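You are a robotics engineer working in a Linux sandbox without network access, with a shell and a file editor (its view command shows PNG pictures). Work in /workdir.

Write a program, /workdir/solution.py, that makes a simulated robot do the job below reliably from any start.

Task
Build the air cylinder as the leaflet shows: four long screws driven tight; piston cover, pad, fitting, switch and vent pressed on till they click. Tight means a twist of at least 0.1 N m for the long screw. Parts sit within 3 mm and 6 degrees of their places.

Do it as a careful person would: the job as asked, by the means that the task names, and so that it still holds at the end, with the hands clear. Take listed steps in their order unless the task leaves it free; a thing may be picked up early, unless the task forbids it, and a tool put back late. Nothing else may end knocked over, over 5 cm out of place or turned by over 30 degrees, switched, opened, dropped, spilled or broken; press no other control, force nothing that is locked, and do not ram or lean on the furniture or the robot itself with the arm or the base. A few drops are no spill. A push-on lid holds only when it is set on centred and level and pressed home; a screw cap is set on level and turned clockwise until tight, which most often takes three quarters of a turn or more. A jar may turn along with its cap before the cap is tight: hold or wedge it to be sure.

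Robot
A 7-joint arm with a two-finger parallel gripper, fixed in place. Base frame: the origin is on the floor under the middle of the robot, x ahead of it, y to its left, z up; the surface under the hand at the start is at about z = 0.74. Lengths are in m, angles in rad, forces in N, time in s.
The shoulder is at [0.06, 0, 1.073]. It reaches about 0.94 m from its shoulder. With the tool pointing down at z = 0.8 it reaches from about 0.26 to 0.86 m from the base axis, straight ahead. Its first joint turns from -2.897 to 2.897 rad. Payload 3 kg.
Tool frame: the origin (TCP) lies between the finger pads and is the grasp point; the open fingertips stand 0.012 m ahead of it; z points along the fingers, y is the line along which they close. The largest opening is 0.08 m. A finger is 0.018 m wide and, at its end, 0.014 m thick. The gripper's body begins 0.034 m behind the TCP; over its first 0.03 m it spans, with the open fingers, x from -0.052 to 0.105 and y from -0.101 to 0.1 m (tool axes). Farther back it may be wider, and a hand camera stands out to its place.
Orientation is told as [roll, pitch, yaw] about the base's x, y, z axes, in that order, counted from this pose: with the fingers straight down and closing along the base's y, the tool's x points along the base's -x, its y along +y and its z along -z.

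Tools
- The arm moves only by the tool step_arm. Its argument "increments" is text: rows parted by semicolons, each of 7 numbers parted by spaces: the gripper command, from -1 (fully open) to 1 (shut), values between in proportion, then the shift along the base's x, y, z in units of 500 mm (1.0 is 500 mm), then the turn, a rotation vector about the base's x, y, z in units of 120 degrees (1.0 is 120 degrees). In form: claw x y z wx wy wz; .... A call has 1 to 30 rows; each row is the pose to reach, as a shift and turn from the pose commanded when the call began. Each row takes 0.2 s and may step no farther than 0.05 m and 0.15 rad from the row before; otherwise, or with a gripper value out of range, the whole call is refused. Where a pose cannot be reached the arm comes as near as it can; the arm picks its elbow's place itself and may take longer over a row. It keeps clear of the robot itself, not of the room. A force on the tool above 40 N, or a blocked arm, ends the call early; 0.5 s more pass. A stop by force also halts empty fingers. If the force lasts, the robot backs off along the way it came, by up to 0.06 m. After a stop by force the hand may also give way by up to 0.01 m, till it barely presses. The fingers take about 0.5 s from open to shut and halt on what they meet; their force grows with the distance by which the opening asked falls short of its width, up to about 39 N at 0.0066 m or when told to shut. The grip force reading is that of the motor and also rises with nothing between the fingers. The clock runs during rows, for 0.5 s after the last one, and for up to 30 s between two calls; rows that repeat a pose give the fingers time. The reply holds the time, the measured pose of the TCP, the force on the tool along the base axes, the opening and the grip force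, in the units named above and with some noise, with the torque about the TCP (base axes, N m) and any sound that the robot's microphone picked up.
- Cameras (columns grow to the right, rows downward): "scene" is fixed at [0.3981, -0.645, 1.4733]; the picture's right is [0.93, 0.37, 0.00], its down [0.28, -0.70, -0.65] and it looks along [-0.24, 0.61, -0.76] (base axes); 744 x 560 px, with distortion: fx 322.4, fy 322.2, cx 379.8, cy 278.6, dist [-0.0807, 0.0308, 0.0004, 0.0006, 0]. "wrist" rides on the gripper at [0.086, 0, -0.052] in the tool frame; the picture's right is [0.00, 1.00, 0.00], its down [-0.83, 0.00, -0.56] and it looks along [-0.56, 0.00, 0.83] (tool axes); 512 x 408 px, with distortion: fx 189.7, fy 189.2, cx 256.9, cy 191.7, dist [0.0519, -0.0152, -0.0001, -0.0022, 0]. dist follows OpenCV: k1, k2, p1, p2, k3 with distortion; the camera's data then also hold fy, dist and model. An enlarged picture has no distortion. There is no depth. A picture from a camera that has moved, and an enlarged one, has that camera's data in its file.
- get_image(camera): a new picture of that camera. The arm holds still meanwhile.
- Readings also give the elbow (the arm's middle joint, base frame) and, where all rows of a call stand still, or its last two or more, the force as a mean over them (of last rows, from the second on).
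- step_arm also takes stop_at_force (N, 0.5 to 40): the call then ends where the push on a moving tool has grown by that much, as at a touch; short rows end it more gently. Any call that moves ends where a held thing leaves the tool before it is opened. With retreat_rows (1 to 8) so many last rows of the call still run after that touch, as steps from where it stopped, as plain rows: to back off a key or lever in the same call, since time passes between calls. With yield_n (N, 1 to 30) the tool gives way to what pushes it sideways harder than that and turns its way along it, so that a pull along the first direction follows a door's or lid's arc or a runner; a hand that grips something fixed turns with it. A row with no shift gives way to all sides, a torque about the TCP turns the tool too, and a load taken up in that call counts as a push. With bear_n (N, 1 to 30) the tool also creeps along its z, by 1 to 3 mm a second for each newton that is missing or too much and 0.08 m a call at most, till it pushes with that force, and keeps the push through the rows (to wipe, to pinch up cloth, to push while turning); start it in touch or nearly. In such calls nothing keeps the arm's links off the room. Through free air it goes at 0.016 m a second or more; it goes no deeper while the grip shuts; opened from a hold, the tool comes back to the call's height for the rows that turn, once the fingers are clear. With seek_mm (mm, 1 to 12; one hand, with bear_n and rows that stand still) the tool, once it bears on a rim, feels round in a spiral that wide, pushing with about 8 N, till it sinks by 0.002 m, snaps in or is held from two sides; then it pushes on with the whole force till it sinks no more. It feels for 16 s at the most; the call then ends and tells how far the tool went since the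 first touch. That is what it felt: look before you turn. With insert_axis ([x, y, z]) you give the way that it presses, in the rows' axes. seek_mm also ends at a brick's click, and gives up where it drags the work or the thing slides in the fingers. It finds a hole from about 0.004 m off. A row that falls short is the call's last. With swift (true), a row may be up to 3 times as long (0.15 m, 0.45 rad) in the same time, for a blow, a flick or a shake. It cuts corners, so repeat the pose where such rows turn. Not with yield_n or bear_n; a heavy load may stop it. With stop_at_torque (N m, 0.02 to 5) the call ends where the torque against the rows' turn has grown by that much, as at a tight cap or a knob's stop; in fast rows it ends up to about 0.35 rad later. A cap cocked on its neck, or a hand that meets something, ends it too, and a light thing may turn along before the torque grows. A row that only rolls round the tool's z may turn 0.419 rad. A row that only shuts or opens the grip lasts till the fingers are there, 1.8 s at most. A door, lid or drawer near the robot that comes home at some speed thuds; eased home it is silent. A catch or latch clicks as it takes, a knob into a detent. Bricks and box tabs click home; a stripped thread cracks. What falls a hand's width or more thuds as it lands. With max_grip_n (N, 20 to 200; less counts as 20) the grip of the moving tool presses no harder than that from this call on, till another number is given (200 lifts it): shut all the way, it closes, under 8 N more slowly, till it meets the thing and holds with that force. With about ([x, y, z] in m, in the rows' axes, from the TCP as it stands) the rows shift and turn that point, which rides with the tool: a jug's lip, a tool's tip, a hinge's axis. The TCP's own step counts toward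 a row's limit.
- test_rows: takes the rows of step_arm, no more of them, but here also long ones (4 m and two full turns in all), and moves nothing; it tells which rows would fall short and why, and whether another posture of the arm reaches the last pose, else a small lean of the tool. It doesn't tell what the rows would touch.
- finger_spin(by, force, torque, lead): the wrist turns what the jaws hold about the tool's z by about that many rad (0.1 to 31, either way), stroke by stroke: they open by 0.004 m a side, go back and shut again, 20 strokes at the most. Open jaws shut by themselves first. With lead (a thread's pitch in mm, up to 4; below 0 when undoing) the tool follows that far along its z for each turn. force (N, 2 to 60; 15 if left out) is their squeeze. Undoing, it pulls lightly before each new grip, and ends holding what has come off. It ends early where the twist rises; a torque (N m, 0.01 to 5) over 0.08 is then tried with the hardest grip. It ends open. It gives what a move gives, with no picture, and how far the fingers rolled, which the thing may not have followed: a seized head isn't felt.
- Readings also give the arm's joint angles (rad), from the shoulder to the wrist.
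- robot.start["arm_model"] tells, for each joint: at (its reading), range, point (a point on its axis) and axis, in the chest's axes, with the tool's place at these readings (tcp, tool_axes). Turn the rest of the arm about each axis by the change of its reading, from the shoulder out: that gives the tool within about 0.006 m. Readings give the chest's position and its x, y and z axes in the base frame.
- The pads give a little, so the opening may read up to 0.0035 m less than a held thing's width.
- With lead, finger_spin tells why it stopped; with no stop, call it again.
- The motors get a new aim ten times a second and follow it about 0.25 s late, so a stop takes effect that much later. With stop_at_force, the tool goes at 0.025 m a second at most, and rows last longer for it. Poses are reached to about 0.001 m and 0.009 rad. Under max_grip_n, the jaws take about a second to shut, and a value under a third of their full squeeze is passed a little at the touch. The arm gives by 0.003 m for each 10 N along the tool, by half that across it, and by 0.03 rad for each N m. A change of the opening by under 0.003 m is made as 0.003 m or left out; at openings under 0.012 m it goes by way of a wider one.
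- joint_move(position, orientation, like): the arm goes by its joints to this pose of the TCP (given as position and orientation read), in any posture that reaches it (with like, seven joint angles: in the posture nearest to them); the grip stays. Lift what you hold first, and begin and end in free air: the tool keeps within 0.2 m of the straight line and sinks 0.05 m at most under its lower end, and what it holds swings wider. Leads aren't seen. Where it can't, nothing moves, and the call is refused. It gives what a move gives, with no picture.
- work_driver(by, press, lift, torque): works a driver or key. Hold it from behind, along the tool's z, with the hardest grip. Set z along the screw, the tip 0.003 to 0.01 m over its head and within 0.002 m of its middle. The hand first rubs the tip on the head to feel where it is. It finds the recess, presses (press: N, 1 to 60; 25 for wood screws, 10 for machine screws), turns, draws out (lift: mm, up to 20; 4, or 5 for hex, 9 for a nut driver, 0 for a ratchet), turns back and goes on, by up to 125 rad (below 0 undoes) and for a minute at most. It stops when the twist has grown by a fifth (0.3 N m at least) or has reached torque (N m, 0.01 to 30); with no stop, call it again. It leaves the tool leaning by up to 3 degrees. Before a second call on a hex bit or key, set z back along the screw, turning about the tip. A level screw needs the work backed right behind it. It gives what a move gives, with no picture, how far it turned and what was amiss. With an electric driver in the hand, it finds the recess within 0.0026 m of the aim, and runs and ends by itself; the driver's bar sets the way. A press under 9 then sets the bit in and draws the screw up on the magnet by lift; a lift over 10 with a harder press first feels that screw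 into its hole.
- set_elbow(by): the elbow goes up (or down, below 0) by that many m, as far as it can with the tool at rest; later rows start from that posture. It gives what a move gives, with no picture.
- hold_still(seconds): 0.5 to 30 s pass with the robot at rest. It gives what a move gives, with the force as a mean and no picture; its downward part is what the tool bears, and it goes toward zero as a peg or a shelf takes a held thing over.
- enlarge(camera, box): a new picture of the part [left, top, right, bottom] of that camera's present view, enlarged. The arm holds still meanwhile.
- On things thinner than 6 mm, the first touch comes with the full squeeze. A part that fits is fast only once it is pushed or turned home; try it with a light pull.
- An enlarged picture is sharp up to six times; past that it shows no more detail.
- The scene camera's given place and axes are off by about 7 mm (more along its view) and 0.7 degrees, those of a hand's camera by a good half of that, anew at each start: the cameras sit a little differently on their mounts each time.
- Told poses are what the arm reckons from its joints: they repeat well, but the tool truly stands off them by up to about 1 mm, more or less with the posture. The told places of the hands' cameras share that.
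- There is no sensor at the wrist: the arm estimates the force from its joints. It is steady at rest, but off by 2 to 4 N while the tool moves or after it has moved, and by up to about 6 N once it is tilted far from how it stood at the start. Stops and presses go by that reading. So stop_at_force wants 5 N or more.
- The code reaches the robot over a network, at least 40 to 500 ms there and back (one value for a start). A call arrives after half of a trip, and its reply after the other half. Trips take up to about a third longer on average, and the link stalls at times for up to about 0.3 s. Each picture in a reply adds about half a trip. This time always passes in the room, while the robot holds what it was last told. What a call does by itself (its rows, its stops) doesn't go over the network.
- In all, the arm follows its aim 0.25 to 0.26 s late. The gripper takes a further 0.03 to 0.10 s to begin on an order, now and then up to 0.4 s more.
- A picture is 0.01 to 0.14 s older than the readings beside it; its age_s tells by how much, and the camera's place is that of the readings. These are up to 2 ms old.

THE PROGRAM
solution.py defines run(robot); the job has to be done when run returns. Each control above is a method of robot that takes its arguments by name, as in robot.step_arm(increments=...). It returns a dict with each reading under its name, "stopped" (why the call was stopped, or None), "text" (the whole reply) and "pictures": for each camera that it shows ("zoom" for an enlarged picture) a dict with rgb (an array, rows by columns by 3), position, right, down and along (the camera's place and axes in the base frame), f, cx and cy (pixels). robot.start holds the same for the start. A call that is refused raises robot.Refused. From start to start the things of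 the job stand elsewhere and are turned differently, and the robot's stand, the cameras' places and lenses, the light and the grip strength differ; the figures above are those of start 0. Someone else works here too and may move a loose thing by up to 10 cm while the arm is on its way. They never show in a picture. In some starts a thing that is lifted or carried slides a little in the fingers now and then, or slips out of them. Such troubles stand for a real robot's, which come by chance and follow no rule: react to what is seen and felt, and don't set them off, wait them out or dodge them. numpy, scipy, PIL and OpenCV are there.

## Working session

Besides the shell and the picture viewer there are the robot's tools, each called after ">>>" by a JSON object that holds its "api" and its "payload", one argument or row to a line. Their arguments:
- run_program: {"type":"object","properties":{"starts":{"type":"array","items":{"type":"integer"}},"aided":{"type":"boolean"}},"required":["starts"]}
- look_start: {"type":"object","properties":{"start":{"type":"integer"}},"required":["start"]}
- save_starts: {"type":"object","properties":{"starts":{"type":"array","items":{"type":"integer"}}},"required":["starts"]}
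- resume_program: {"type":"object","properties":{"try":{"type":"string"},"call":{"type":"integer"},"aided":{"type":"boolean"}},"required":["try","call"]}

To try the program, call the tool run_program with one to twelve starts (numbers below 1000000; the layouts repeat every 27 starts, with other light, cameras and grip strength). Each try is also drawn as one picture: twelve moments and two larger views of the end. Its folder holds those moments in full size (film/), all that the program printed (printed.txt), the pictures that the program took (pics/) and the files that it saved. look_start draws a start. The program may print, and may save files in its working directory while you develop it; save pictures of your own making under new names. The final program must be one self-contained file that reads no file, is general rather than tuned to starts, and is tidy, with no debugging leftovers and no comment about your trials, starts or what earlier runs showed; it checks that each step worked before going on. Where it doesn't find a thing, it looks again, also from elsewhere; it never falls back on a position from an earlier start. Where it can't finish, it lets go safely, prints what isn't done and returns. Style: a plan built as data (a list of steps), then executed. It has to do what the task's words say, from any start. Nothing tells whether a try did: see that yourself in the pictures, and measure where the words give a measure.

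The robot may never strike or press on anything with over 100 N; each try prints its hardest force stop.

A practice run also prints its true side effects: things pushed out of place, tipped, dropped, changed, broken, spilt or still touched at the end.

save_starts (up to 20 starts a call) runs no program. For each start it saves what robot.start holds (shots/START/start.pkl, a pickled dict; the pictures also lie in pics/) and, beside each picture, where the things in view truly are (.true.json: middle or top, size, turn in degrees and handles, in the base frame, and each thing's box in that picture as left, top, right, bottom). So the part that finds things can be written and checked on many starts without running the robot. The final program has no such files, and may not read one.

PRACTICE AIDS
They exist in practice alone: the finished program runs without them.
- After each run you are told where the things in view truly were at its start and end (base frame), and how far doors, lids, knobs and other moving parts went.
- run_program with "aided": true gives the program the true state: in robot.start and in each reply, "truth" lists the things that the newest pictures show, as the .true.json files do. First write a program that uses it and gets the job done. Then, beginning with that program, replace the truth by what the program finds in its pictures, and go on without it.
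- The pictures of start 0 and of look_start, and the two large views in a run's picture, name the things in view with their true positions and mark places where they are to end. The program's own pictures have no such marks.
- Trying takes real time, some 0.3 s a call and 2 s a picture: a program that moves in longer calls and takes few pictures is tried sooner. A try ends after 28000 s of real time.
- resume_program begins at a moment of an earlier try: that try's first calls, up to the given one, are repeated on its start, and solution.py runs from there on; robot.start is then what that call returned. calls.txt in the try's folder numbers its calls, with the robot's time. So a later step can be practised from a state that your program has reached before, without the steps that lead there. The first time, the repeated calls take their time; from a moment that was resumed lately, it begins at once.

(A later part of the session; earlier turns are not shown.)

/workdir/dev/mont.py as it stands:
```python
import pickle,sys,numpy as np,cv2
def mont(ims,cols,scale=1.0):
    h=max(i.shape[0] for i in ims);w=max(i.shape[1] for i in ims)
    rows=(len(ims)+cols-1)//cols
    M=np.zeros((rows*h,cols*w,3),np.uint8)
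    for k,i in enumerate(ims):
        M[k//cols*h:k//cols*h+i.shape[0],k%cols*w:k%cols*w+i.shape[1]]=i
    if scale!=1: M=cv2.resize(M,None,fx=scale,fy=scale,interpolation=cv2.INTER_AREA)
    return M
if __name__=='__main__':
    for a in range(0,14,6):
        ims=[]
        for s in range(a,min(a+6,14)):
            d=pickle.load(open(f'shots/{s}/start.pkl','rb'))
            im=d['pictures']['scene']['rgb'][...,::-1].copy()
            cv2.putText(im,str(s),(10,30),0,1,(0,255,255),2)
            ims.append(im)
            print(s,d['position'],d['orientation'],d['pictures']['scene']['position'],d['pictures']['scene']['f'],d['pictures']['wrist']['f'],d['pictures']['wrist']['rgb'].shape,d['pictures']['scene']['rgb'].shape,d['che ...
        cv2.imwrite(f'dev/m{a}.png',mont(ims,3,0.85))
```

```bash
cd /workdir && cat dev/src/70* dev/src/80* 
```

```text
# ---------------------------------------------------------------- surveying the bench

class Surveyor:
    """Keeps the list of things on the bench in step with what the camera shows."""

    def __init__(self, pilot, camera):
        self.pilot, self.camera, self.things = pilot, camera, pilot.things
        self.fixture = None
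        self.built = []             # the fixture and what has been put on it
        self.fallen = set()         # the kinds of which a thing may have fallen over
        self.outline = None         # of the bench

    def loose(self):
        return [thing for thing in self.things if thing.kind.grips and thing not in self.built]

    def inside(self, spots):
        """How far spots lie within the bench's outline."""
        return np.array([cv2.pointPolygonTest(self.outline, tuple(spot[:2]), True) for spot in spots])

    def others(self, thing):
        return [other for other in self.things if other is not thing]

    def look_from(self, place, points, yaw):
        """A view of the points from a place, or from as near to it as the arm gets."""
        chain, target = self.pilot.chain, np.mean(points, 0)
        home = flat(chain.shoulder) + 0.48 * unit(flat(place - chain.shoulder)) + UP * place[2]
        for share in np.linspace(0, 1, 6):
            tool = self.camera.facing(place + share * (home - place), target, yaw)
            postures = chain.postures(tool)
            if postures and chain.strain(postures[0]) < 1.5:
                self.pilot.travel(tool, postures[0])
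                return self.camera.look(points)
        raise Trouble("the camera cannot get there")

    def find_fixture(self):
        """Looks down from above, and goes on toward the side where more of the bench shows."""
        shoulder = self.pilot.chain.shoulder
        yaw = heading(self.pilot.arm.tool[:3, 3] - shoulder)
        for stride in (0.6, 0.5, 0.4, 0.35, 0.3, 0.25):
            middle = pose(flat(shoulder) + UP * BENCH_Z, turn(UP * yaw)) @ pose([0.55, 0, 0])
            corners = apply(middle, [[x, y, 0] for x in (-0.24, 0.24) for y in (-0.36, 0.36)])
            view = self.look_from(apply(middle, [-0.02, 0, 0.52]), corners, yaw)
            sweep = Sweep([view], middle, (0.42, 0.5))
            for score, thing in findings(FIXTURE, sweep)[:1]:
                if score > 0.3 and view.shows(thing.skin).mean() > 0.6:
                    return thing
            right, left = np.array_split(sweep.layer("bench", 0), 2)
            yaw += stride if left.sum() > right.sum() else -stride
        raise Trouble("the fixture is not to be seen")

    def whole_bench(self):
        """The middle of the stretch to be searched, and its reach to either side."""
        return self.fixture.pose @ pose([0, 0.05, 0]), (0.72, 0.36)

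    def overviews(self, height=0.5, depth=0.0):
        """Views of the whole bench, from a row of places above it."""
        frame = self.fixture.pose
        views, row = [], np.linspace(-0.48, 0.48, 6)
        for k, x in enumerate(row if apply(inverse(frame), self.pilot.arm.tool[:3, 3])[0] < 0 else row[::-1]):
            corners = apply(frame, [[0.85 * x + dx, y, 0] for dx in (-0.3, 0.3) for y in (-0.22, 0.36)])
            place = apply(frame, [x, depth + (0.06 if k % 2 else -0.08), height])
            views.append(self.look_from(place, corners, heading(frame[:3, 1])))
        return views

    def calibrate(self):
        """Finds the fixture and, from several sides of it, how the camera sits. Returns overviews."""
        self.fixture = self.find_fixture()
        centre, corners = self.fixture.centre, self.fixture.skin[::20]
        out = unit(flat(centre - self.pilot.chain.shoulder))
        close = [self.look_from(centre + UP * 0.31 - out * back, corners, heading(out) + yaw)
                 for back, yaw in [(0.0, 100 * DEG), (0.16, 10 * DEG), (0.02, -80 * DEG)]]
        wide = self.overviews()
        sightings = []
        for view in close + wide:
            if view.shows(self.fixture.skin).mean() > 0.9:
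                seen, support = measure(self.fixture, [view], [8 * MM, 8 * MM, 5 * MM, 0.01, 0.01, 0.02])
                sightings += [(view, seen)] if support > 0.4 else []
        if len(sightings) < 3:
            raise Trouble("the fixture is not seen well enough to calibrate the camera")
        self.fixture = self.camera.calibrate(sightings)
        for view in wide:
            view.camera = view.camera @ self.camera.error
        return wide

    def closer_views(self, spot, reach, height):
        """Two views of the bench about a spot, from its left and its right."""
        out = unit(flat(spot - self.pilot.chain.shoulder))
        frame = pose(flat(spot) + UP * BENCH_Z, turn(UP * heading(out)))
        corners = apply(frame, [[x, y, 0] for x in (-reach, reach) for y in (-reach, reach)])
        return [self.look_from(apply(frame, [0, side * 0.25 * height, height]), corners, heading(out))
                for side in (-1, 1)]

    def pick_out(self, kinds, views, middle, reach):
        """Adds the things of the listed kinds that the views show, with a closer look where
        they leave doubt. Returns the kinds that are still missing."""
        missing = list(kinds)

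        def add(found):
            for thing in found:
                missing.remove(thing.kind)
                self.things.append(thing)
                self.things.extend(contents(thing, views) if thing.kind in FURNITURE else [])

        add(identify(missing, views, middle, reach, self.things, self.fallen, 0.32))
        for spot in Sweep(views, middle, reach, self.things).spots(missing, 3 + len(missing)) if missing else []:
            close = self.closer_views(spot, 0.13, 0.34)
            add(identify(missing, close, pose(spot), (0.17, 0.17), self.things, self.fallen, 0.22))
            if not missing:
                break
        return missing

    def search_bench(self, kinds, views=None):
        """Searches the whole bench, from new places each time. Returns the kinds that are still missing."""
        for height, depth in [(0.5, 0.0), (0.44, 0.14), (0.44, -0.08)]:
            if kinds:
                views = views or self.overviews(height, depth)
                kinds = self.pick_out(kinds, views, *self.whole_bench())
                views = None
        return kinds

    def search_near(self, kinds, spot):
        """Searches about a spot, and then everywhere. Returns the kinds that are still missing."""
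        spot = flat(spot) + UP * BENCH_Z
        return self.search_bench(self.pick_out(kinds, self.closer_views(spot, 0.2, 0.42), pose(spot), (0.25, 0.25)))

    def survey(self):
        views = self.overviews() if self.built else self.calibrate()
        self.things[:], self.built = [self.fixture], [self.fixture]
        self.outline = Sweep(views, *self.whole_bench()).outline()[:, :2].astype(np.float32)
        missing = self.search_bench(list(FURNITURE), views)
        if missing:
            raise Trouble(f"the {missing[0].name} is not to be seen")
        self.search_bench(LOOSE, views)

    def find_again(self, thing, views, spread):
        """A thing as the views show it, with its score: where it was or, if that fits clearly better, nearby."""
        others = self.others(thing)
        score, seen = verified(thing, views, spread, others)
        if score < 0.28:
            sweep = Sweep(views, pose(flat(thing.centre) + UP * BENCH_Z), (0.16, 0.16), others, self.fallen)
            for finding in findings(thing.kind, sweep, 2)[:1]:
                NOTE("  nearby", thing.kind.name, here=score, there=finding[0], shift=(finding[1].centre - thing.centre) / MM)
                if finding[0] > max(0.22, score + 0.08):
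                    return finding
        return score, seen

    def confirm(self, things, views, spread):
        """Measures things anew in some views, and searches for those that aren't there any more."""
        gone = []
        for thing in things:
            score, seen = self.find_again(thing, views, spread)
            NOTE("  confirm", thing.kind.name, score=score, shift=(seen.centre - thing.centre) / MM, view=views[-1] if len(views) > 1 or score < 0.15 else None, things=[seen])
            if score > 0.13:
                thing.pose = seen.pose
            else:
                gone.append(thing)
        for thing in gone:
            self.things.remove(thing)
        if gone:
            self.search_near([thing.kind for thing in gone], gone[0].centre)
        for thing in gone:
            for found in self.loose():
                if found.kind is thing.kind and length(found.centre - thing.centre) < 5 * MM:
                    thing.pose, self.things[self.things.index(found)] = found.pose, thing

    def review(self, view):
        """Brings the loose things that a view shows well up to date."""
        shown = [thing for thing in self.loose() if view.shows(
            thing.skin[thing.skin[:, 2] > thing.centre[2]], in_line(self.others(thing), thing, view)).mean() > 0.7]
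        self.confirm(shown, [view], [2 * MM, 2 * MM, 0.3 * MM, 0.01, 0.01, 0.03])

    def at_hand(self, kind):
        """The loose things of a kind; they are searched for if none is known."""
        if not any(thing.kind is kind for thing in self.loose()) and self.search_bench([kind]):
            raise Trouble(f"the {kind.name} is not to be seen")
        return [thing for thing in self.loose() if thing.kind is kind]


# ---------------------------------------------------------------- planning a grasp

RELEASE_GAP = 3.5 * MM
HEADROOM = 0.12
MOST_SLANT = 43 * DEG
FALL_COST = 30
# The room kept round the hand, the gap between each open finger and the thing, and the cost of so little room.
CLEARANCES = [(14 * MM, 7 * MM, 0.0), (6 * MM, 6 * MM, 0.6), (3 * MM, 4 * MM, 1.5), (1 * MM, 3 * MM, 3.5)]
ROOMY = CLEARANCES[:-1]
SIGHT_LINE = unit(np.array([-86.0, 0, 55]))     # from the camera to the fingers, in the tool's frame
TILTS = np.array([tool_axes(0, tilt * DEG) for tilt in range(-180, 180, 5)])


@dataclass
class Seat:
    """Where a thing is to go."""
    poses: list                 # any of these will do
    most_fall: float            # how far it may slide down to there by itself
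    mouth: float = BENCH_Z      # the height of the rim or pin that guides it
    work: tuple = ()            # the things by which the camera aims
    firm: bool = False          # the mouth bears being felt for


@dataclass
class Grasp:
    """A way to put the fingers round a thing."""
    grip: Grip
    tool: np.ndarray
    hold: np.ndarray            # the thing's pose in the tool's frame once the fingers are shut
    cost: float


@dataclass
class Stance:
    """A pose of the tool that the arm can take, and how much there is against it."""
    tool: np.ndarray
    joints: np.ndarray
    cost: float
    opening: float
    fall: float = 0.0           # how far above its seat the held thing has to be let go


@dataclass
class Transfer:
    """A way to take a thing and to set it down."""
    thing: Thing
    grasp: Grasp
    pick: Stance
    place: Stance

    @property
    def cost(self):
        return self.pick.cost + self.place.cost


def levelled(thing):
    """A thing's pose without a lean that is too slight to be real."""
    if angle_between(thing.pose[:3, 2], UP) > 2.5 * DEG:
        return thing.pose
    return nudged(thing.pose, np.r_[0, 0, 0, np.cross(thing.pose[:3, 2], UP)], thing.centre)


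def grasps(thing, yaw):
    """The ways to put the fingers round a thing from above, beginning at a yaw if it stands and is round."""
    rest = levelled(thing)
    first = heading(turn(UP * yaw)[:, 0] @ rest[:3, :3] if thing.upright else rest[2, :3])
    for rank, grip in enumerate(thing.kind.grips):
        point = apply(rest, np.array(grip.point) * MM)
        for spin in np.array(grip.spins or range(0, 360, 15 if thing.upright else 180)) * DEG:
            turned = rest @ pose(rot=turn(UP * (first + spin)))
            facing, held = (rest[:3, :3] @ turn(UP * spin), rest) if grip.spins else (turned[:3, :3], turned)
            for rot in facing @ TILTS:
                if rot[2, 2] < -np.cos(MOST_SLANT) and rot[2, 0] < np.sin(grip.most_tilt * DEG) and abs(rot[2, 1]) < 0.4:
                    tips = 12 * MM * rot[2, 2] - 9 * MM * abs(rot[2, 0])
                    tool = at_height(pose(point - 3 * MM * rot[:, 2], rot), point[2] - grip.depth * MM - tips)
                    hold = inverse(tool) @ held
                    end_on = not thing.upright and abs(hold[:3, 2] @ SIGHT_LINE) > 0.92
                    yield Grasp(grip, tool, hold, 0.3 * rank + 2 * (1 + rot[2, 2]) + end_on)


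def fingertips_on(point, yaw, tilt, side=0.0):
    """The tool's pose with the lowest edge of the fingertips on a point, which may lie to one side."""
    return pose(point, tool_axes(yaw, tilt)) @ pose([9 * MM * np.sign(tilt), side, -12 * MM])


def is_covered(thing, things):
    """Whether another loose thing lies on a thing."""
    lifted = np.vstack([thing.skin + UP * lift for lift in (8 * MM, 16 * MM)])
    return any(other is not thing and other.kind.grips and other.centre[2] > thing.centre[2] + 2 * MM
               and other.distance(lifted).min() < -2 * MM for other in things)


class Planner:
    """Chooses grasps with which the hand keeps clear of everything, where it takes a thing and where it sets it."""

    def __init__(self, chain, things):
        self.chain, self.things = chain, things
        self.veer = 0.0             # the yaw liked best, counted from the line from the shoulder to the tool

    def liked_yaw(self, place):
        return heading(place - self.chain.shoulder) + self.veer

    def wryness(self, tool):
        return 0.12 * abs(wrap(heading(tool[:3, 1]) - np.pi / 2 - self.liked_yaw(tool[:3, 3])))

    def stance(self, tool, cost, opening, points, fall=0.0):
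        """The stance at a pose from which the tool can also go straight up; None if there is none."""
        for joints in self.chain.postures(tool):
            room = arm_room(self.chain, joints, points)
            higher = self.chain.solve(shifted(tool, UP * HEADROOM), joints)
            if room > 12 * MM and higher is not None and np.abs(higher - joints).max() < 1.2:
                strain = max(self.chain.strain(joints), self.chain.strain(higher))
                return Stance(tool, joints, cost + 1.5 * strain + max(0.0, 2 - room / 0.02), opening, fall)
        return None

    def best_stance(self, tools, opening, points, most_fall):
        """The best stance among some poses for a hand that may stop short of them by most_fall."""
        options = []
        for tool in tools:
            near, falls = around(points, tool[:3, 3], 0.2), []
            for margin, _, cost in reversed(CLEARANCES):
                fall = lift_needed(tool, opening, near, margin)
                if fall > most_fall:
                    break
                falls.append((cost + FALL_COST * fall + self.wryness(tool), fall, shifted(tool, UP * fall)))
            options += sorted(falls, key=itemgetter(0))[:1]
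        best = None
        for cost, fall, tool in sorted(options, key=itemgetter(0)):
            if best and best.cost < cost + 0.25:
                break
            stance = self.stance(tool, cost, opening, points, fall)
            best = stance if stance and (not best or stance.cost < best.cost) else best
        return best

    def place(self, grip, hold, seat, points):
        """The best stance for setting a held thing in a seat, or None."""
        tools = [tool for tool in np.array(seat.poses) @ inverse(hold) if tool[2, 2] < 0.1]
        return self.best_stance(tools, grip.width * MM + 2 * RELEASE_GAP, points, max(0.0, seat.most_fall - 1.5 * MM))

    def pushing(self, thing, opening):
        """The best stance with the fingertips on a thing's top."""
        top = flat(thing.centre) + UP * thing.skin[:, 2].max()
        for tilts in [0], [-30, 30], [-62, -70, 78]:
            tools = [fingertips_on(top, yaw * DEG, tilt * DEG) for yaw, tilt in product(range(0, 360, 15), tilts)]
            stance = self.best_stance(tools, opening, obstacles(self.things, thing), 0.0)
            if stance:
                return stance
        raise Trouble(f"the fingers cannot get at the top of the {thing.kind.name}")

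    def picks(self, thing, points, clearances):
        """The grasps that keep clear of the points, the best first, each with the opening for it."""
        near, own = around(points, thing.centre, 0.2 + thing.kind.shape.radius), tops(thing.skin)

        def fitted(grasp, margin, gap, cost):
            opening = min(grasp.grip.width * MM + 2 * gap, WIDE_OPEN)
            lift = lift_needed(grasp.tool, opening, near, margin)
            if lift < (grasp.grip.depth - 2) * MM:
                lift = max(lift, lift_needed(grasp.tool, opening, own, 0.3 * MM))
            if lift < (grasp.grip.depth - 2) * MM:
                tool = shifted(grasp.tool, UP * lift)
                return replace(grasp, tool=tool, hold=inverse(tool) @ grasp.tool @ grasp.hold,
                               cost=grasp.cost + cost + lift / 0.01), opening
            return None

        queue = [(grasp.cost + self.wryness(grasp.tool), number, grasp, None)
                 for number, grasp in enumerate(grasps(thing, self.liked_yaw(thing.centre)))]
        heapify(queue)
        while queue:
            cost, number, grasp, opening = heappop(queue)
            if opening:
                yield grasp, opening
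            elif self.chain.may_reach(grasp.tool) and fitted(grasp, *clearances[-1]):
                grasp, opening = next(filter(None, (fitted(replace(grasp, cost=cost), *room) for room in clearances)))
                heappush(queue, (grasp.cost, number, grasp, opening))

    def can_take(self, thing, points, clearances):
        return any(self.stance(grasp.tool, 0.0, opening, points)
                   for grasp, opening in self.picks(thing, points, clearances))

    def transfer(self, thing, seat, scene, clearances=ROOMY):
        """The best way to bring a thing to a seat among the things of a scene, or None."""
        points, places, best = obstacles(scene, thing), {}, None
        for grasp, opening in [] if is_covered(thing, scene) else self.picks(thing, points, clearances):
            grip, hold = grasp.grip, grasp.hold
            if best and grasp.cost + FALL_COST * best.place.fall + 0.25 > best.cost:
                break
            key = (grip, *np.round(hold[:3, 3] / (2 * MM)), *np.round(hold[:3, :3].ravel() * 30))
            if key not in places:
                places[key] = hold, self.place(grip, hold, seat, points)
            like, place = places[key]
            if place and (not best or grasp.cost + place.cost + 0.25 < best.cost):
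                pick = self.stance(grasp.tool, grasp.cost, opening, points)
                if pick and (not best or pick.cost + place.cost < best.cost):
                    best = Transfer(thing, grasp, pick, replace(place, tool=place.tool @ like @ inverse(hold)))
        return best

    def best_transfer(self, things, seat, scene, clearances=ROOMY):
        """The best way to bring any one of some things to a seat, or None."""
        transfers = [self.transfer(thing, seat, scene, clearances) for thing in things]
        return min(filter(None, transfers), key=attrgetter("cost"), default=None)
```

```bash
cd /workdir && cat dev/src/85* dev/h.py dev/p1.py dev/v.py
```

```text
# ---------------------------------------------------------------- making room

@dataclass
class Drag:
    """A way to slide a thing along the bench under the fingertips."""
    thing: Thing
    pick: Stance
    path: list                  # the tool's poses on the way, in its frame at the start


class Untangler:
    """Plans the moves after which a part that is hemmed in, or at the edge of the arm's reach, can be taken."""

    def __init__(self, surveyor, planner):
        self.surveyor, self.planner, self.chain, self.things = surveyor, planner, planner.chain, planner.things

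    def rooms(self, spots, points):
        """How much room the hand has at spots, less what they lie beyond easy reach."""
        shadows = np.minimum(1.5 * (points[:, 2] - BENCH_Z), 0.1)
        return np.array([(np.linalg.norm(points[:, :2] - spot[:2], axis=1) - shadows).min()
                         - max(0.0, length(flat(spot - self.chain.shoulder)) - 0.75) for spot in spots])

    def free_spots(self, scene):
        """Places on the bench that are in easy reach and clear of everything; the roomiest first."""
        spots = np.array([flat(self.chain.shoulder) + reach * turn(UP * yaw)[:, 0] + UP * BENCH_Z
                          for reach in np.arange(0.44, 0.73, 0.02) for yaw in np.arange(-np.pi, np.pi, 0.035)])
        spots = spots[self.surveyor.inside(spots) > 0.07]
        rooms = self.rooms(spots, obstacles(dict.fromkeys(self.things + scene))[::3])
        for _ in range(6):
            spot = spots[rooms.argmax()]
            rooms[np.linalg.norm(spots - spot, axis=1) < 0.06] = -1
            yield spot

    def way_aside(self, thing, scene, seat, clearances):
        """A transfer to a free spot; with a seat, to one from which it can later go there. None if there is none."""
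        kind, others, planner = thing.kind, obstacles(self.things, thing), self.planner
        if not planner.can_take(thing, others, clearances):
            return None
        rests = sorted(kind.rests, key=lambda rest: abs(rest[2, 2] - thing.pose[2, 2]))[:1]
        rests = [shifted(rest, -flat(apply(rest, kind.shape.centre))) for rest in rests + list(kind.tumbles) * thing.tumbled
                 if Thing(kind, rest).skin[:, 2].min() < 2 * MM]
        scene = [other for other in scene if other is not thing]
        for spot, rest in product(self.free_spots(scene), rests):
            laid = [Thing(kind, pose(spot) @ spin @ rest) for spin in spins_of(8)]
            near = around(others, spot, 0.2) * [1, 1, 0] + UP * laid[0].centre[2]
            laid = [there for there in laid if there.distance(near).min(initial=1) > 0.015]
            if seat:
                distinct = laid if kind.folds or abs(rest[2, 2]) < 0.7 else laid[:1]
                later = [planner.transfer(there, seat, scene) for there in distinct]
                least = min((way.cost for way in later if way), default=0)
                laid = [there for there, way in zip(laid, cycle(later)) if way and way.cost < least + 1]
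            poses = [there.pose @ spin for there in laid for spin in spins_of(kind.folds or 2)]
            transfer = poses and planner.transfer(thing, Seat(poses, 5 * MM), self.things, clearances)
            if transfer:
                return transfer
        return None

    def footholds(self, thing, points):
        """The stances with both fingertips, or one of the open fingers, on a thing's top; the best first."""
        own, near, stances = tops(thing.skin), around(points, thing.centre, 0.25), []
        contacts = [(0.55 * thing.kind.grips[0].width * MM, 0.0)]
        contacts += [(WIDE_OPEN, side * (WIDE_OPEN / 2 + 7 * MM)) for side in (-1, 1) if thing.upright]
        yaws = np.arange(0, 360, 10) * DEG if thing.upright else thing.yaw + np.array([0, np.pi])
        options = []
        for (opening, side), yaw, tilt in product(contacts, yaws, np.arange(-55, 56, 5) * DEG):
            tool = fingertips_on(thing.centre, yaw, tilt, side)
            if self.chain.may_reach(tool):
                tool = shifted(tool, UP * lift_needed(tool, opening, own, 0.0))
                costs = (cost for margin, _, cost in CLEARANCES if not lift_needed(tool, opening, near, margin))
                if not lift_needed(tool, opening, near, CLEARANCES[-1][0]):
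                    options.append((next(costs) + bool(side) + 2 * abs(tilt) + self.planner.wryness(tool), tool, opening))
        for cost, tool, opening in sorted(options, key=itemgetter(0)):
            stances += filter(None, [self.planner.stance(tool, cost, opening, points)])
            if len(stances) == 40:
                break
        return sorted(stances, key=attrgetter("cost"))

    def slides(self, thing):
        """The paths along which a thing can slide without meeting anything, each as a list of moves."""
        near = [other for other in self.things if other is not thing and other.distance(thing.centre) < 0.2]
        skin = thing.skin[::3]

        def gaps(move):
            return np.array([other.distance(apply(move, skin)).min() for other in near])

        least = np.minimum(gaps(pose()), 6 * MM) - MM
        twists = np.array([0, 45, -45, 90, -90] if thing.kind.folds else [0]) * DEG
        for way, reach, twist in product(spins_of(18), (0.02, 0.04, 0.07, 0.1), twists):
            shares = np.linspace(0, 1, 2 + int(max(reach / 0.006, abs(twist) / 0.12)))[1:]
            path = [nudged(pose(), share * np.r_[reach * way[:3, 0], 0, 0, twist], thing.centre) for share in shares]
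            if all((gaps(move) > least).all() for move in path[::-1]):
                yield path

    def follows(self, stance, path, points):
        """Whether the hand keeps clear, and the arm keeps its posture, on a path from a stance."""
        near = around(points, stance.tool[:3, 3], 0.3)
        if any(lift_needed(move @ stance.tool, stance.opening, near, 1.5 * MM) for move in path[::-1]):
            return False
        joints = self.chain.solve(path[-1] @ stance.tool, stance.joints)
        return joints is not None and arm_room(self.chain, joints, points) > 12 * MM

    def drag(self, thing):
        """A drag to where a low thing can be taken or, failing that, has more room. None if there is none."""
        points = obstacles(self.things, thing)
        low = thing.kind in LOOSE and thing.skin[:, 2].max() < BENCH_Z + 0.045
        stances = self.footholds(thing, points) if low else []
        paths = list(self.slides(thing)) if stances else []
        ends = [thing.centre] + [apply(path[-1], thing.centre) for path in paths]
        rooms, inside = np.minimum(self.rooms(ends, points), 0.05), self.surveyor.inside(ends)
        gains = rooms[1:] - rooms[0] - [len(path) * MM for path in paths]
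        fallback = None
        for k in np.argsort(-gains):
            path, onward = paths[k], inside[k + 1] > min(0.05, inside[0])
            stance = onward and next((stance for stance in stances if self.follows(stance, path, points)), None)
            if stance:
                drag = Drag(thing, stance, [inverse(stance.tool) @ move @ stance.tool for move in path])
                if self.planner.can_take(Thing(thing.kind, path[-1] @ thing.pose), points, ROOMY[:-1]):
                    return drag
                fallback = fallback or (drag if gains[k] > 0 else None)
        return fallback

    def way_out(self, thing, scene, seat=None):
        """The safest move that frees a thing: a roomy transfer, else a drag, else a tight transfer. Or None."""
        if is_covered(thing, self.things):
            return None
        return (self.way_aside(thing, scene, seat, ROOMY) or self.drag(thing)
                or self.way_aside(thing, scene, seat, CLEARANCES))

    def remedy(self, thing, seat, scene):
        """A move of a thing, or of a loose neighbour, after which the thing can go to a seat. Or None."""
        def is_free_without(*others):
            return self.planner.transfer(thing, seat, [other for other in scene if other not in others])

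        gaps = {other: other.distance(thing.skin).min() for other in self.surveyor.loose()
                if other in scene and other is not thing and other.kind in LOOSE}
        near, blockers = sorted((other for other in gaps if gaps[other] < 0.12), key=gaps.get), []
        if near and is_free_without(*near):
            blockers = [other for other in near if is_free_without(other)] or near[:1]
        ways = [self.way_out(thing, scene, seat)] + [self.way_out(other, scene) for other in blockers]
        if not any(ways):
            ways = [self.way_out(other, scene) for other in near if gaps[other] < other.skin[:, 2].max() - BENCH_Z + 0.015]
        return min(filter(None, ways), key=lambda way: way.pick.cost + 2 * isinstance(way, Drag), default=None)


# ---------------------------------------------------------------- DEV HARNESS
import pickle, os, json, time, traceback
CFG = json.load(open('/workdir/dev/cfg.json'))
KINDS = {k.name: k for k in list(globals().values()) if isinstance(k, Kind)}
TIMES = {}; LOG = []; PICS = [0]; CLOCK = [0.0]; CALLS = [0]
def fmt(v):
    if isinstance(v, str) or v is None: return str(v)
    a = np.asarray(v, float)
    return '%.2f' % a if a.ndim == 0 else '[' + ' '.join('%.2f' % x for x in a.ravel()) + ']'
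def log(s):
    with open('log.txt', 'a') as f: f.write('%6.1f %s\n' % (CLOCK[0], s))
def NOTE(*a, view=None, things=(), quiet=False, **k):
    tag = ''
    if view is not None:
        PICS[0] += 1; tag = ' #%d' % PICS[0]
        pickle.dump(dict(rgb=view.rgb, f=view.f, c=view.centre + 0.5, camera=view.camera, tool=view.tool, hand=view.hand.kind.shape.solids[0].centre, bench=view.bench,
                         opening=JOB[0].arm.opening, things=[(t.kind.name, t.pose) for t in things], all=[(t.kind.name, t.pose) for t in JOB[0].pilot.things], tag=' '.join(map(str, a))), open('v%03d.pkl' % PICS[0], 'wb'))
    log(' '.join(map(str, a)) + ' ' + ' '.join(f'{n}={fmt(v)}' for n, v in k.items()) + tag)
JOB = [None]
class Tap:
    def __init__(s, robot, start): s.robot, s.start, s.Refused, s.last = robot, start, robot.Refused, robot.start
    def __getattr__(s, n):
        f = getattr(s.robot, n)
        def call(**k):
            t0 = time.time()
            try: r = f(**k); TIMES[n] = np.add(TIMES.get(n, 0), [1, time.time() - t0])
            except s.Refused as e:
                log(f'   REFUSED {n}: {e}'); raise
            CLOCK[0] = r.get('clock', CLOCK[0]); CALLS[0] += 1
            if 'position' in r: s.last = r
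            extra = [x for x in r if x not in ('clock', 'position', 'orientation', 'ft_force', 'moment', 'gripper_width', 'grip_force', 'joint angles', 'elbow', 'chest position', 'chest axes', 'stopped', 'text', 'pictures', 'truth', 'mean force') and not x.startswith(('joints allow', 'stopped in'))]
            if r.get('stopped') or (extra and n != 'enlarge'): log(f'   {n}: stopped={str(r.get("stopped"))[:60]} F={fmt(r.get("ft_force", 0))} ' + ' '.join(f'{x}={r[x]}' for x in extra))
            with open('replies.txt', 'a') as g: g.write(f'--- {CALLS[0]} {n} ' + ' '.join(f'{a}={b}' for a, b in k.items() if a != 'increments') + '\n' + r.get('text', '') + '\n')
            return r
        return call
def pack(t): return (t.kind.name, t.pose)
def save_state(job, name, index):
    sv, cam = job.surveyor, job.surveyor.camera
    start = dict(job.arm.robot.start); load = None
    if job.pilot.load:
        k = job.hand.taken; g = k.grasp
        load = dict(load=pack(job.pilot.load), thing=pack(k.thing), grip=k.thing.kind.grips.index(g.grip), g=(g.tool, g.hold, g.cost), pick=vars(k.pick), place=vars(k.place))
    pickle.dump(dict(start=start, index=index, calls=CALLS[0], things=[pack(t) for t in sv.things], built=[sv.things.index(t) for t in sv.built], load=load, home=job.driver_home, outline=sv.outline,
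                     told_mount=cam.told_mount, error=cam.error, bench=cam.bench, offset=job.arm.offset, claw=job.arm.claw), open(f'state{index:02d}.pkl', 'wb'))
    log(f'== STATE {index} call {CALLS[0]} real {time.time() - T0:.0f}: {name}')
def load_state(robot, path):
    d = pickle.load(open(path, 'rb')); job = Job(Tap(robot, d['start'])); sv, cam = job.surveyor, job.surveyor.camera
    un = lambda a: Thing(KINDS[a[0]], a[1])
    sv.things.extend(un(a) for a in d['things']); sv.built.extend(sv.things[i] for i in d['built']); sv.fixture = sv.built[0]
    cam.told_mount, cam.error, cam.bench, job.arm.offset, job.arm.claw = d['told_mount'], d['error'], d['bench'], d['offset'], d['claw']
    job.driver_home = d.get('home')
    sv.outline = d['outline'] if 'outline' in d else apply(sv.fixture.pose, [[-.6,-.19,0],[.6,-.19,0],[.6,.41,0],[-.6,.41,0]])[:, :2].astype(np.float32)
    if d.get('load'):
        L = d['load']; job.pilot.load = un(L['load']); th = un(L['thing'])
        job.hand.taken = Transfer(th, Grasp(th.kind.grips[L['grip']], *L['g']), Stance(**L['pick']), Stance(**L['place']))
    CALLS[0] = d['calls']
    if 'position' in robot.start: job.arm.read(robot.start)
    else: job.arm.read(job.arm.robot.hold_still(seconds=0.5))
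    return job, d['index']
T0 = time.time()
def run(robot):
    try:
        if CFG.get('resume'):
            job, first = load_state(robot, CFG['resume']); first = CFG.get('first', first)
        else:
            job, first = Job(Tap(robot, robot.start)), 0
        JOB[0] = job
        if CFG.get('exec'): exec(open(CFG['exec']).read(), {**globals(), 'job': job})
        last = min(len(PLAN), CFG.get('until', 99))
        for index, step in list(enumerate(PLAN))[first:last]:
            if index: save_state(job, step, index)
            job.do(step)
            if not index: log('found: ' + ', '.join(t.kind.name for t in job.surveyor.things))
        save_state(job, 'end', max(first, last))
        job.finish()
    except Exception:
        log(traceback.format_exc()); print('EXC', traceback.format_exc()[-300:])
    print('real %.0f s' % (time.time() - T0), {k: v.round().tolist() for k, v in TIMES.items()}, 'cpu %.0f' % time.process_time())
from lib import *
import lib, traceback
from multiprocessing import Pool
TT=pickle.load(open('dev/found/true.pkl','rb'))
tilt=lambda T:round(np.arctan2(T[2,0],-T[2,2])/DEG)
def setup(s):
    d=pickle.load(open(SV[s],'rb'))
    class R: start={**d['start'],'pictures':{'wrist':{'position':np.array(d['start']['position'])+[-.086,0,.052]}}}
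    job=Job(R()); job.things+= [t for t in found(s) if t.kind not in LOOSE and t.kind is not GASKET]+[Thing(ALLK[n],p) for n,p in TT[s]]
    job.surveyor.fixture=job.things[0]; job.surveyor.built=[job.things[0]]
    job.surveyor.outline=apply(job.things[0].pose, [[-.6,-.19,0],[.6,-.19,0],[.6,.41,0],[-.6,.41,0]])[:, :2].astype(np.float32)
    return job
def work(s):
    job=setup(s); out=[]; t0=time.time(); pl=job.planner
    class H:
        def take(h,x): h.x=x
        def lay_down(h,st):
            x=h.x; old=x.thing.centre; x.thing.pose=shifted(st.tool,-UP*st.fall)@x.grasp.hold
            out.append('[aside %s %.1f/%.1f by %d]'%(x.thing.kind.name,x.pick.cost,x.place.cost,length(x.thing.centre-old)/MM))
        def drag(h,x):
            old=copy(x.thing); x.thing.pose=x.pick.tool@x.path[-1]@inverse(x.pick.tool)@old.pose
            out.append('[DRAG %s %.1f op%d t%d by %s tw %d]'%(old.kind.name,x.pick.cost,x.pick.opening/MM,tilt(x.pick.tool),np.round(job.frame()[:3,:3].T@(x.thing.centre-old.centre)/MM)[:2],wrap(x.thing.yaw-old.yaw)/DEG))
    job.hand=H()
    try:
        ClearWays().run(job); out.append('(%.0fs)'%(time.time()-t0))
        for step in PLAN:
            if isinstance(step,Put):
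                k=step.kind; seat=step.seat(job); t1=time.time()
                if not job.parts(k): out.append('(no %s)'%k.name); job.things.append(Thing(k,seat.poses[0])); job.surveyor.built.append(job.things[-1]); continue
                x=job.clear_way(k,seat) or out.append('tight') or pl.best_transfer(job.parts(k),seat,job.things,CLEARANCES)
                if x:
                    t=x.thing
                    if '-v' in sys.argv or x.pick.cost>3 or x.place.cost>5.5 or time.time()-t1>6: out.append('%s %.1f/%.1f t%d/%d f%d %.0fs'%(k.name[-6:],x.pick.cost,x.place.cost,tilt(x.pick.tool),tilt(x.place.tool),x.place.fall/MM,time.time()-t1))
                else: t=job.parts(k)[0]; out.append('**%s NONE'%k.name)
                t.pose=seat.poses[0]; job.surveyor.built.append(t)
                try: pl.pushing(t,step.astride*MM)
                except Trouble as e: out.append('**nopush '+k.name)
        st=Drive(BOLTS[0]); over=job.frame()@pose(np.r_[BOLTS[0],164]*MM)
        x=pl.best_transfer(job.parts(DRIVER),Seat([over@s for s in spins_of(12)],0.0),job.things,CLEARANCES)
        out.append('driver %.1f t%d'%(x.pick.cost,tilt(x.pick.tool)) if x else '**driver NONE')
    except Exception: out.append(traceback.format_exc())
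    return '%d %.0fs '%(s,time.time()-t0)+'; '.join(out)
if __name__=='__main__':
    cv2.setNumThreads(1)
    with Pool(2) as p:
        for o in p.imap(work,[int(a) for a in sys.argv[1:] if a!='-v'] or sorted(SV)): print(o,flush=True)
"""v.py RUN n n n ... -> montage of noted views with overlays"""
from lib import *
def loadv(run,n):
    d=pickle.load(open(glob.glob(f'/workdir/runs/{run}*/v{n:03d}.pkl')[0],'rb'))
    v=View(dict(rgb=d['rgb'],f=d['f'],cx=d['c'][0],cy=d['c'][1]),d['camera'],d['tool'],d['opening'],d['bench'])
    return v,[Thing(ALLK[k],p) for k,p in d['things']],[Thing(ALLK[k],p) for k,p in d['all']],d['tag']
def over(v,things,screens=(),scale=1):
    im=cv2.resize(v.rgb[...,::-1],None,fx=scale,fy=scale,interpolation=cv2.INTER_CUBIC)
    for i,t in enumerate(things): draw(Sighting(v,t.kind.shape,lambda x:t.pose,[o for o in [*things,*screens] if length(o.centre-t.centre)>.003 or o.kind is not t.kind]),np.zeros(1),scale,(0,0,255) if i==0 else (0,255,0),im,40)
    return im
if __name__=='__main__':
    ims=[]
    for n in sys.argv[2:]:
        v,th,al,tag=loadv(sys.argv[1],int(n)); im=over(v,th,al); cv2.putText(im,f'{n} {tag}',(4,16),0,.5,(0,255,255),1); ims.append(im)
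    cv2.imwrite('/workdir/dev/show.png',mont(ims,min(len(ims),3 if len(ims)!=4 else 2)))
```

```bash
cd /workdir && export OMP_NUM_THREADS=1 OPENBLAS_NUM_THREADS=1 && timeout 500 python3 dev/p1.py 1 4 2>&1 | cut -c1-600; cat dev/lib.py | head -40; ls runs | tail -12
```

```text
1 32s (15s); driver 0.3 t-10
4 41s [aside barrel 0.0/0.0 by 636]; [aside seal 2.0/0.1 by 440]; [DRAG wiper 6.4 op80 t25 by [-97.  26.] tw 0]; (22s); driver 0.0 t0
import glob,pickle,sys,time
for f in sorted(glob.glob('/workdir/dev/src/*.py')): exec(compile(open(f).read(),f,'exec'))
from mont import mont
def NOTE(*a,**k): pass
EYE0=pose([0.0864,0,-0.052],np.stack([EY,np.cross([-0.5615,0,0.8275],EY),[-0.5615,0,0.8275]],1))
def told(z): return pose(z['position'],Rotation.from_matrix(np.stack([z['right'],z['down'],z['along']],1)).as_matrix())
def draw(s,x,scale=1,col=(0,0,255),im=None,count=25):
    if im is None: im=cv2.resize(s.view.rgb[...,::-1],None,fx=scale,fy=scale,interpolation=cv2.INTER_CUBIC)
    px,n,m=s.edges(x,count)
    for p in (px+0.5)*scale-0.5: 
        q=tuple(np.round(p).astype(int)); 
        if 0<=q[0]<im.shape[1] and 0<=q[1]<im.shape[0]: im[q[1],q[0]]=col
    return im
def line_res(sights,x,width=1.5):
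    """per line mean residual solved as radial / z offsets (mm)"""
    shape=sights[0].shape; keep=shape.lines; sol=shape.solids
    for k,l in enumerate(keep):
        A=[];b=[];w=[]
        for s in sights:
            t=s.place(x); eye=inverse(t)[:3,3]
            if len(l)==2: P=np.linspace(l[0],l[1],42)[1:-1]; W=np.tile(unit(l[1]-l[0]),(40,1))
            else: P=l[:-1]; W=unit(np.roll(P,-1,0)-np.roll(P,1,0))
            ok=~shape.hides(P,eye)&s.view.within(s.view.project(apply(t,P)),5)
            for sh,wh in s.screens: ok&=~sh.hides(apply(inverse(wh)@t,P),inverse(wh)[:3,3])
            P=P[ok];W=W[ok]
            if len(P)<3: continue
            pr=lambda Q:s.view.project(apply(t,Q))
            px=pr(P); n=unit(pr(P+W*1e-4)-px)[:,::-1]*[1,-1]
            o,wt=nearest_edges(s.view,px,n,width)
            D=[EX,EY,UP]+([np.cross(W,UP)] if len(l)>2 else [])
            A.append(np.stack([((pr(P+d*1e-5)-px)*n).sum(1)*100 for d in D],1)); b.append(o); w.append(wt)
        if not A: continue
        A=np.vstack(A);b=np.concatenate(b);w=np.concatenate(w); st=np.zeros(A.shape[1])
        for _ in range(6):
            tr=w/(1+((b-A@st)/1.0)**2)**2; st=np.linalg.solve((A.T*tr)@A+np.eye(len(st))*2,(A.T*tr)@b)
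        desc=f'line {np.round(l[0]/MM,1)}->{np.round(l[1]/MM,1)}' if len(l)==2 else f'circ c{np.round(l[:-1].mean(0)/MM,1)} r{length(l[0]-l[:-1].mean(0))/MM:.2f}'
        print(desc,'n',len(b),'sup %.2f'%tr.mean(),'d',np.round(st,2))
np.set_printoptions(suppress=True,linewidth=200,precision=4)
def fit_dims(build,dims,items,widths=(4,3,2,1.5,1.2,1,1),prior=3.0,verbose=True,fixed=()):
    """items: list of (view, place(y)->pose in camera, screens); y shared unknown vector with spread"""
021_start13
022_start13
023_start13
024_start13
025_start27
026_start27
027_start27
028_start27
029_start27
030_start30
030_start54
031_start30
```

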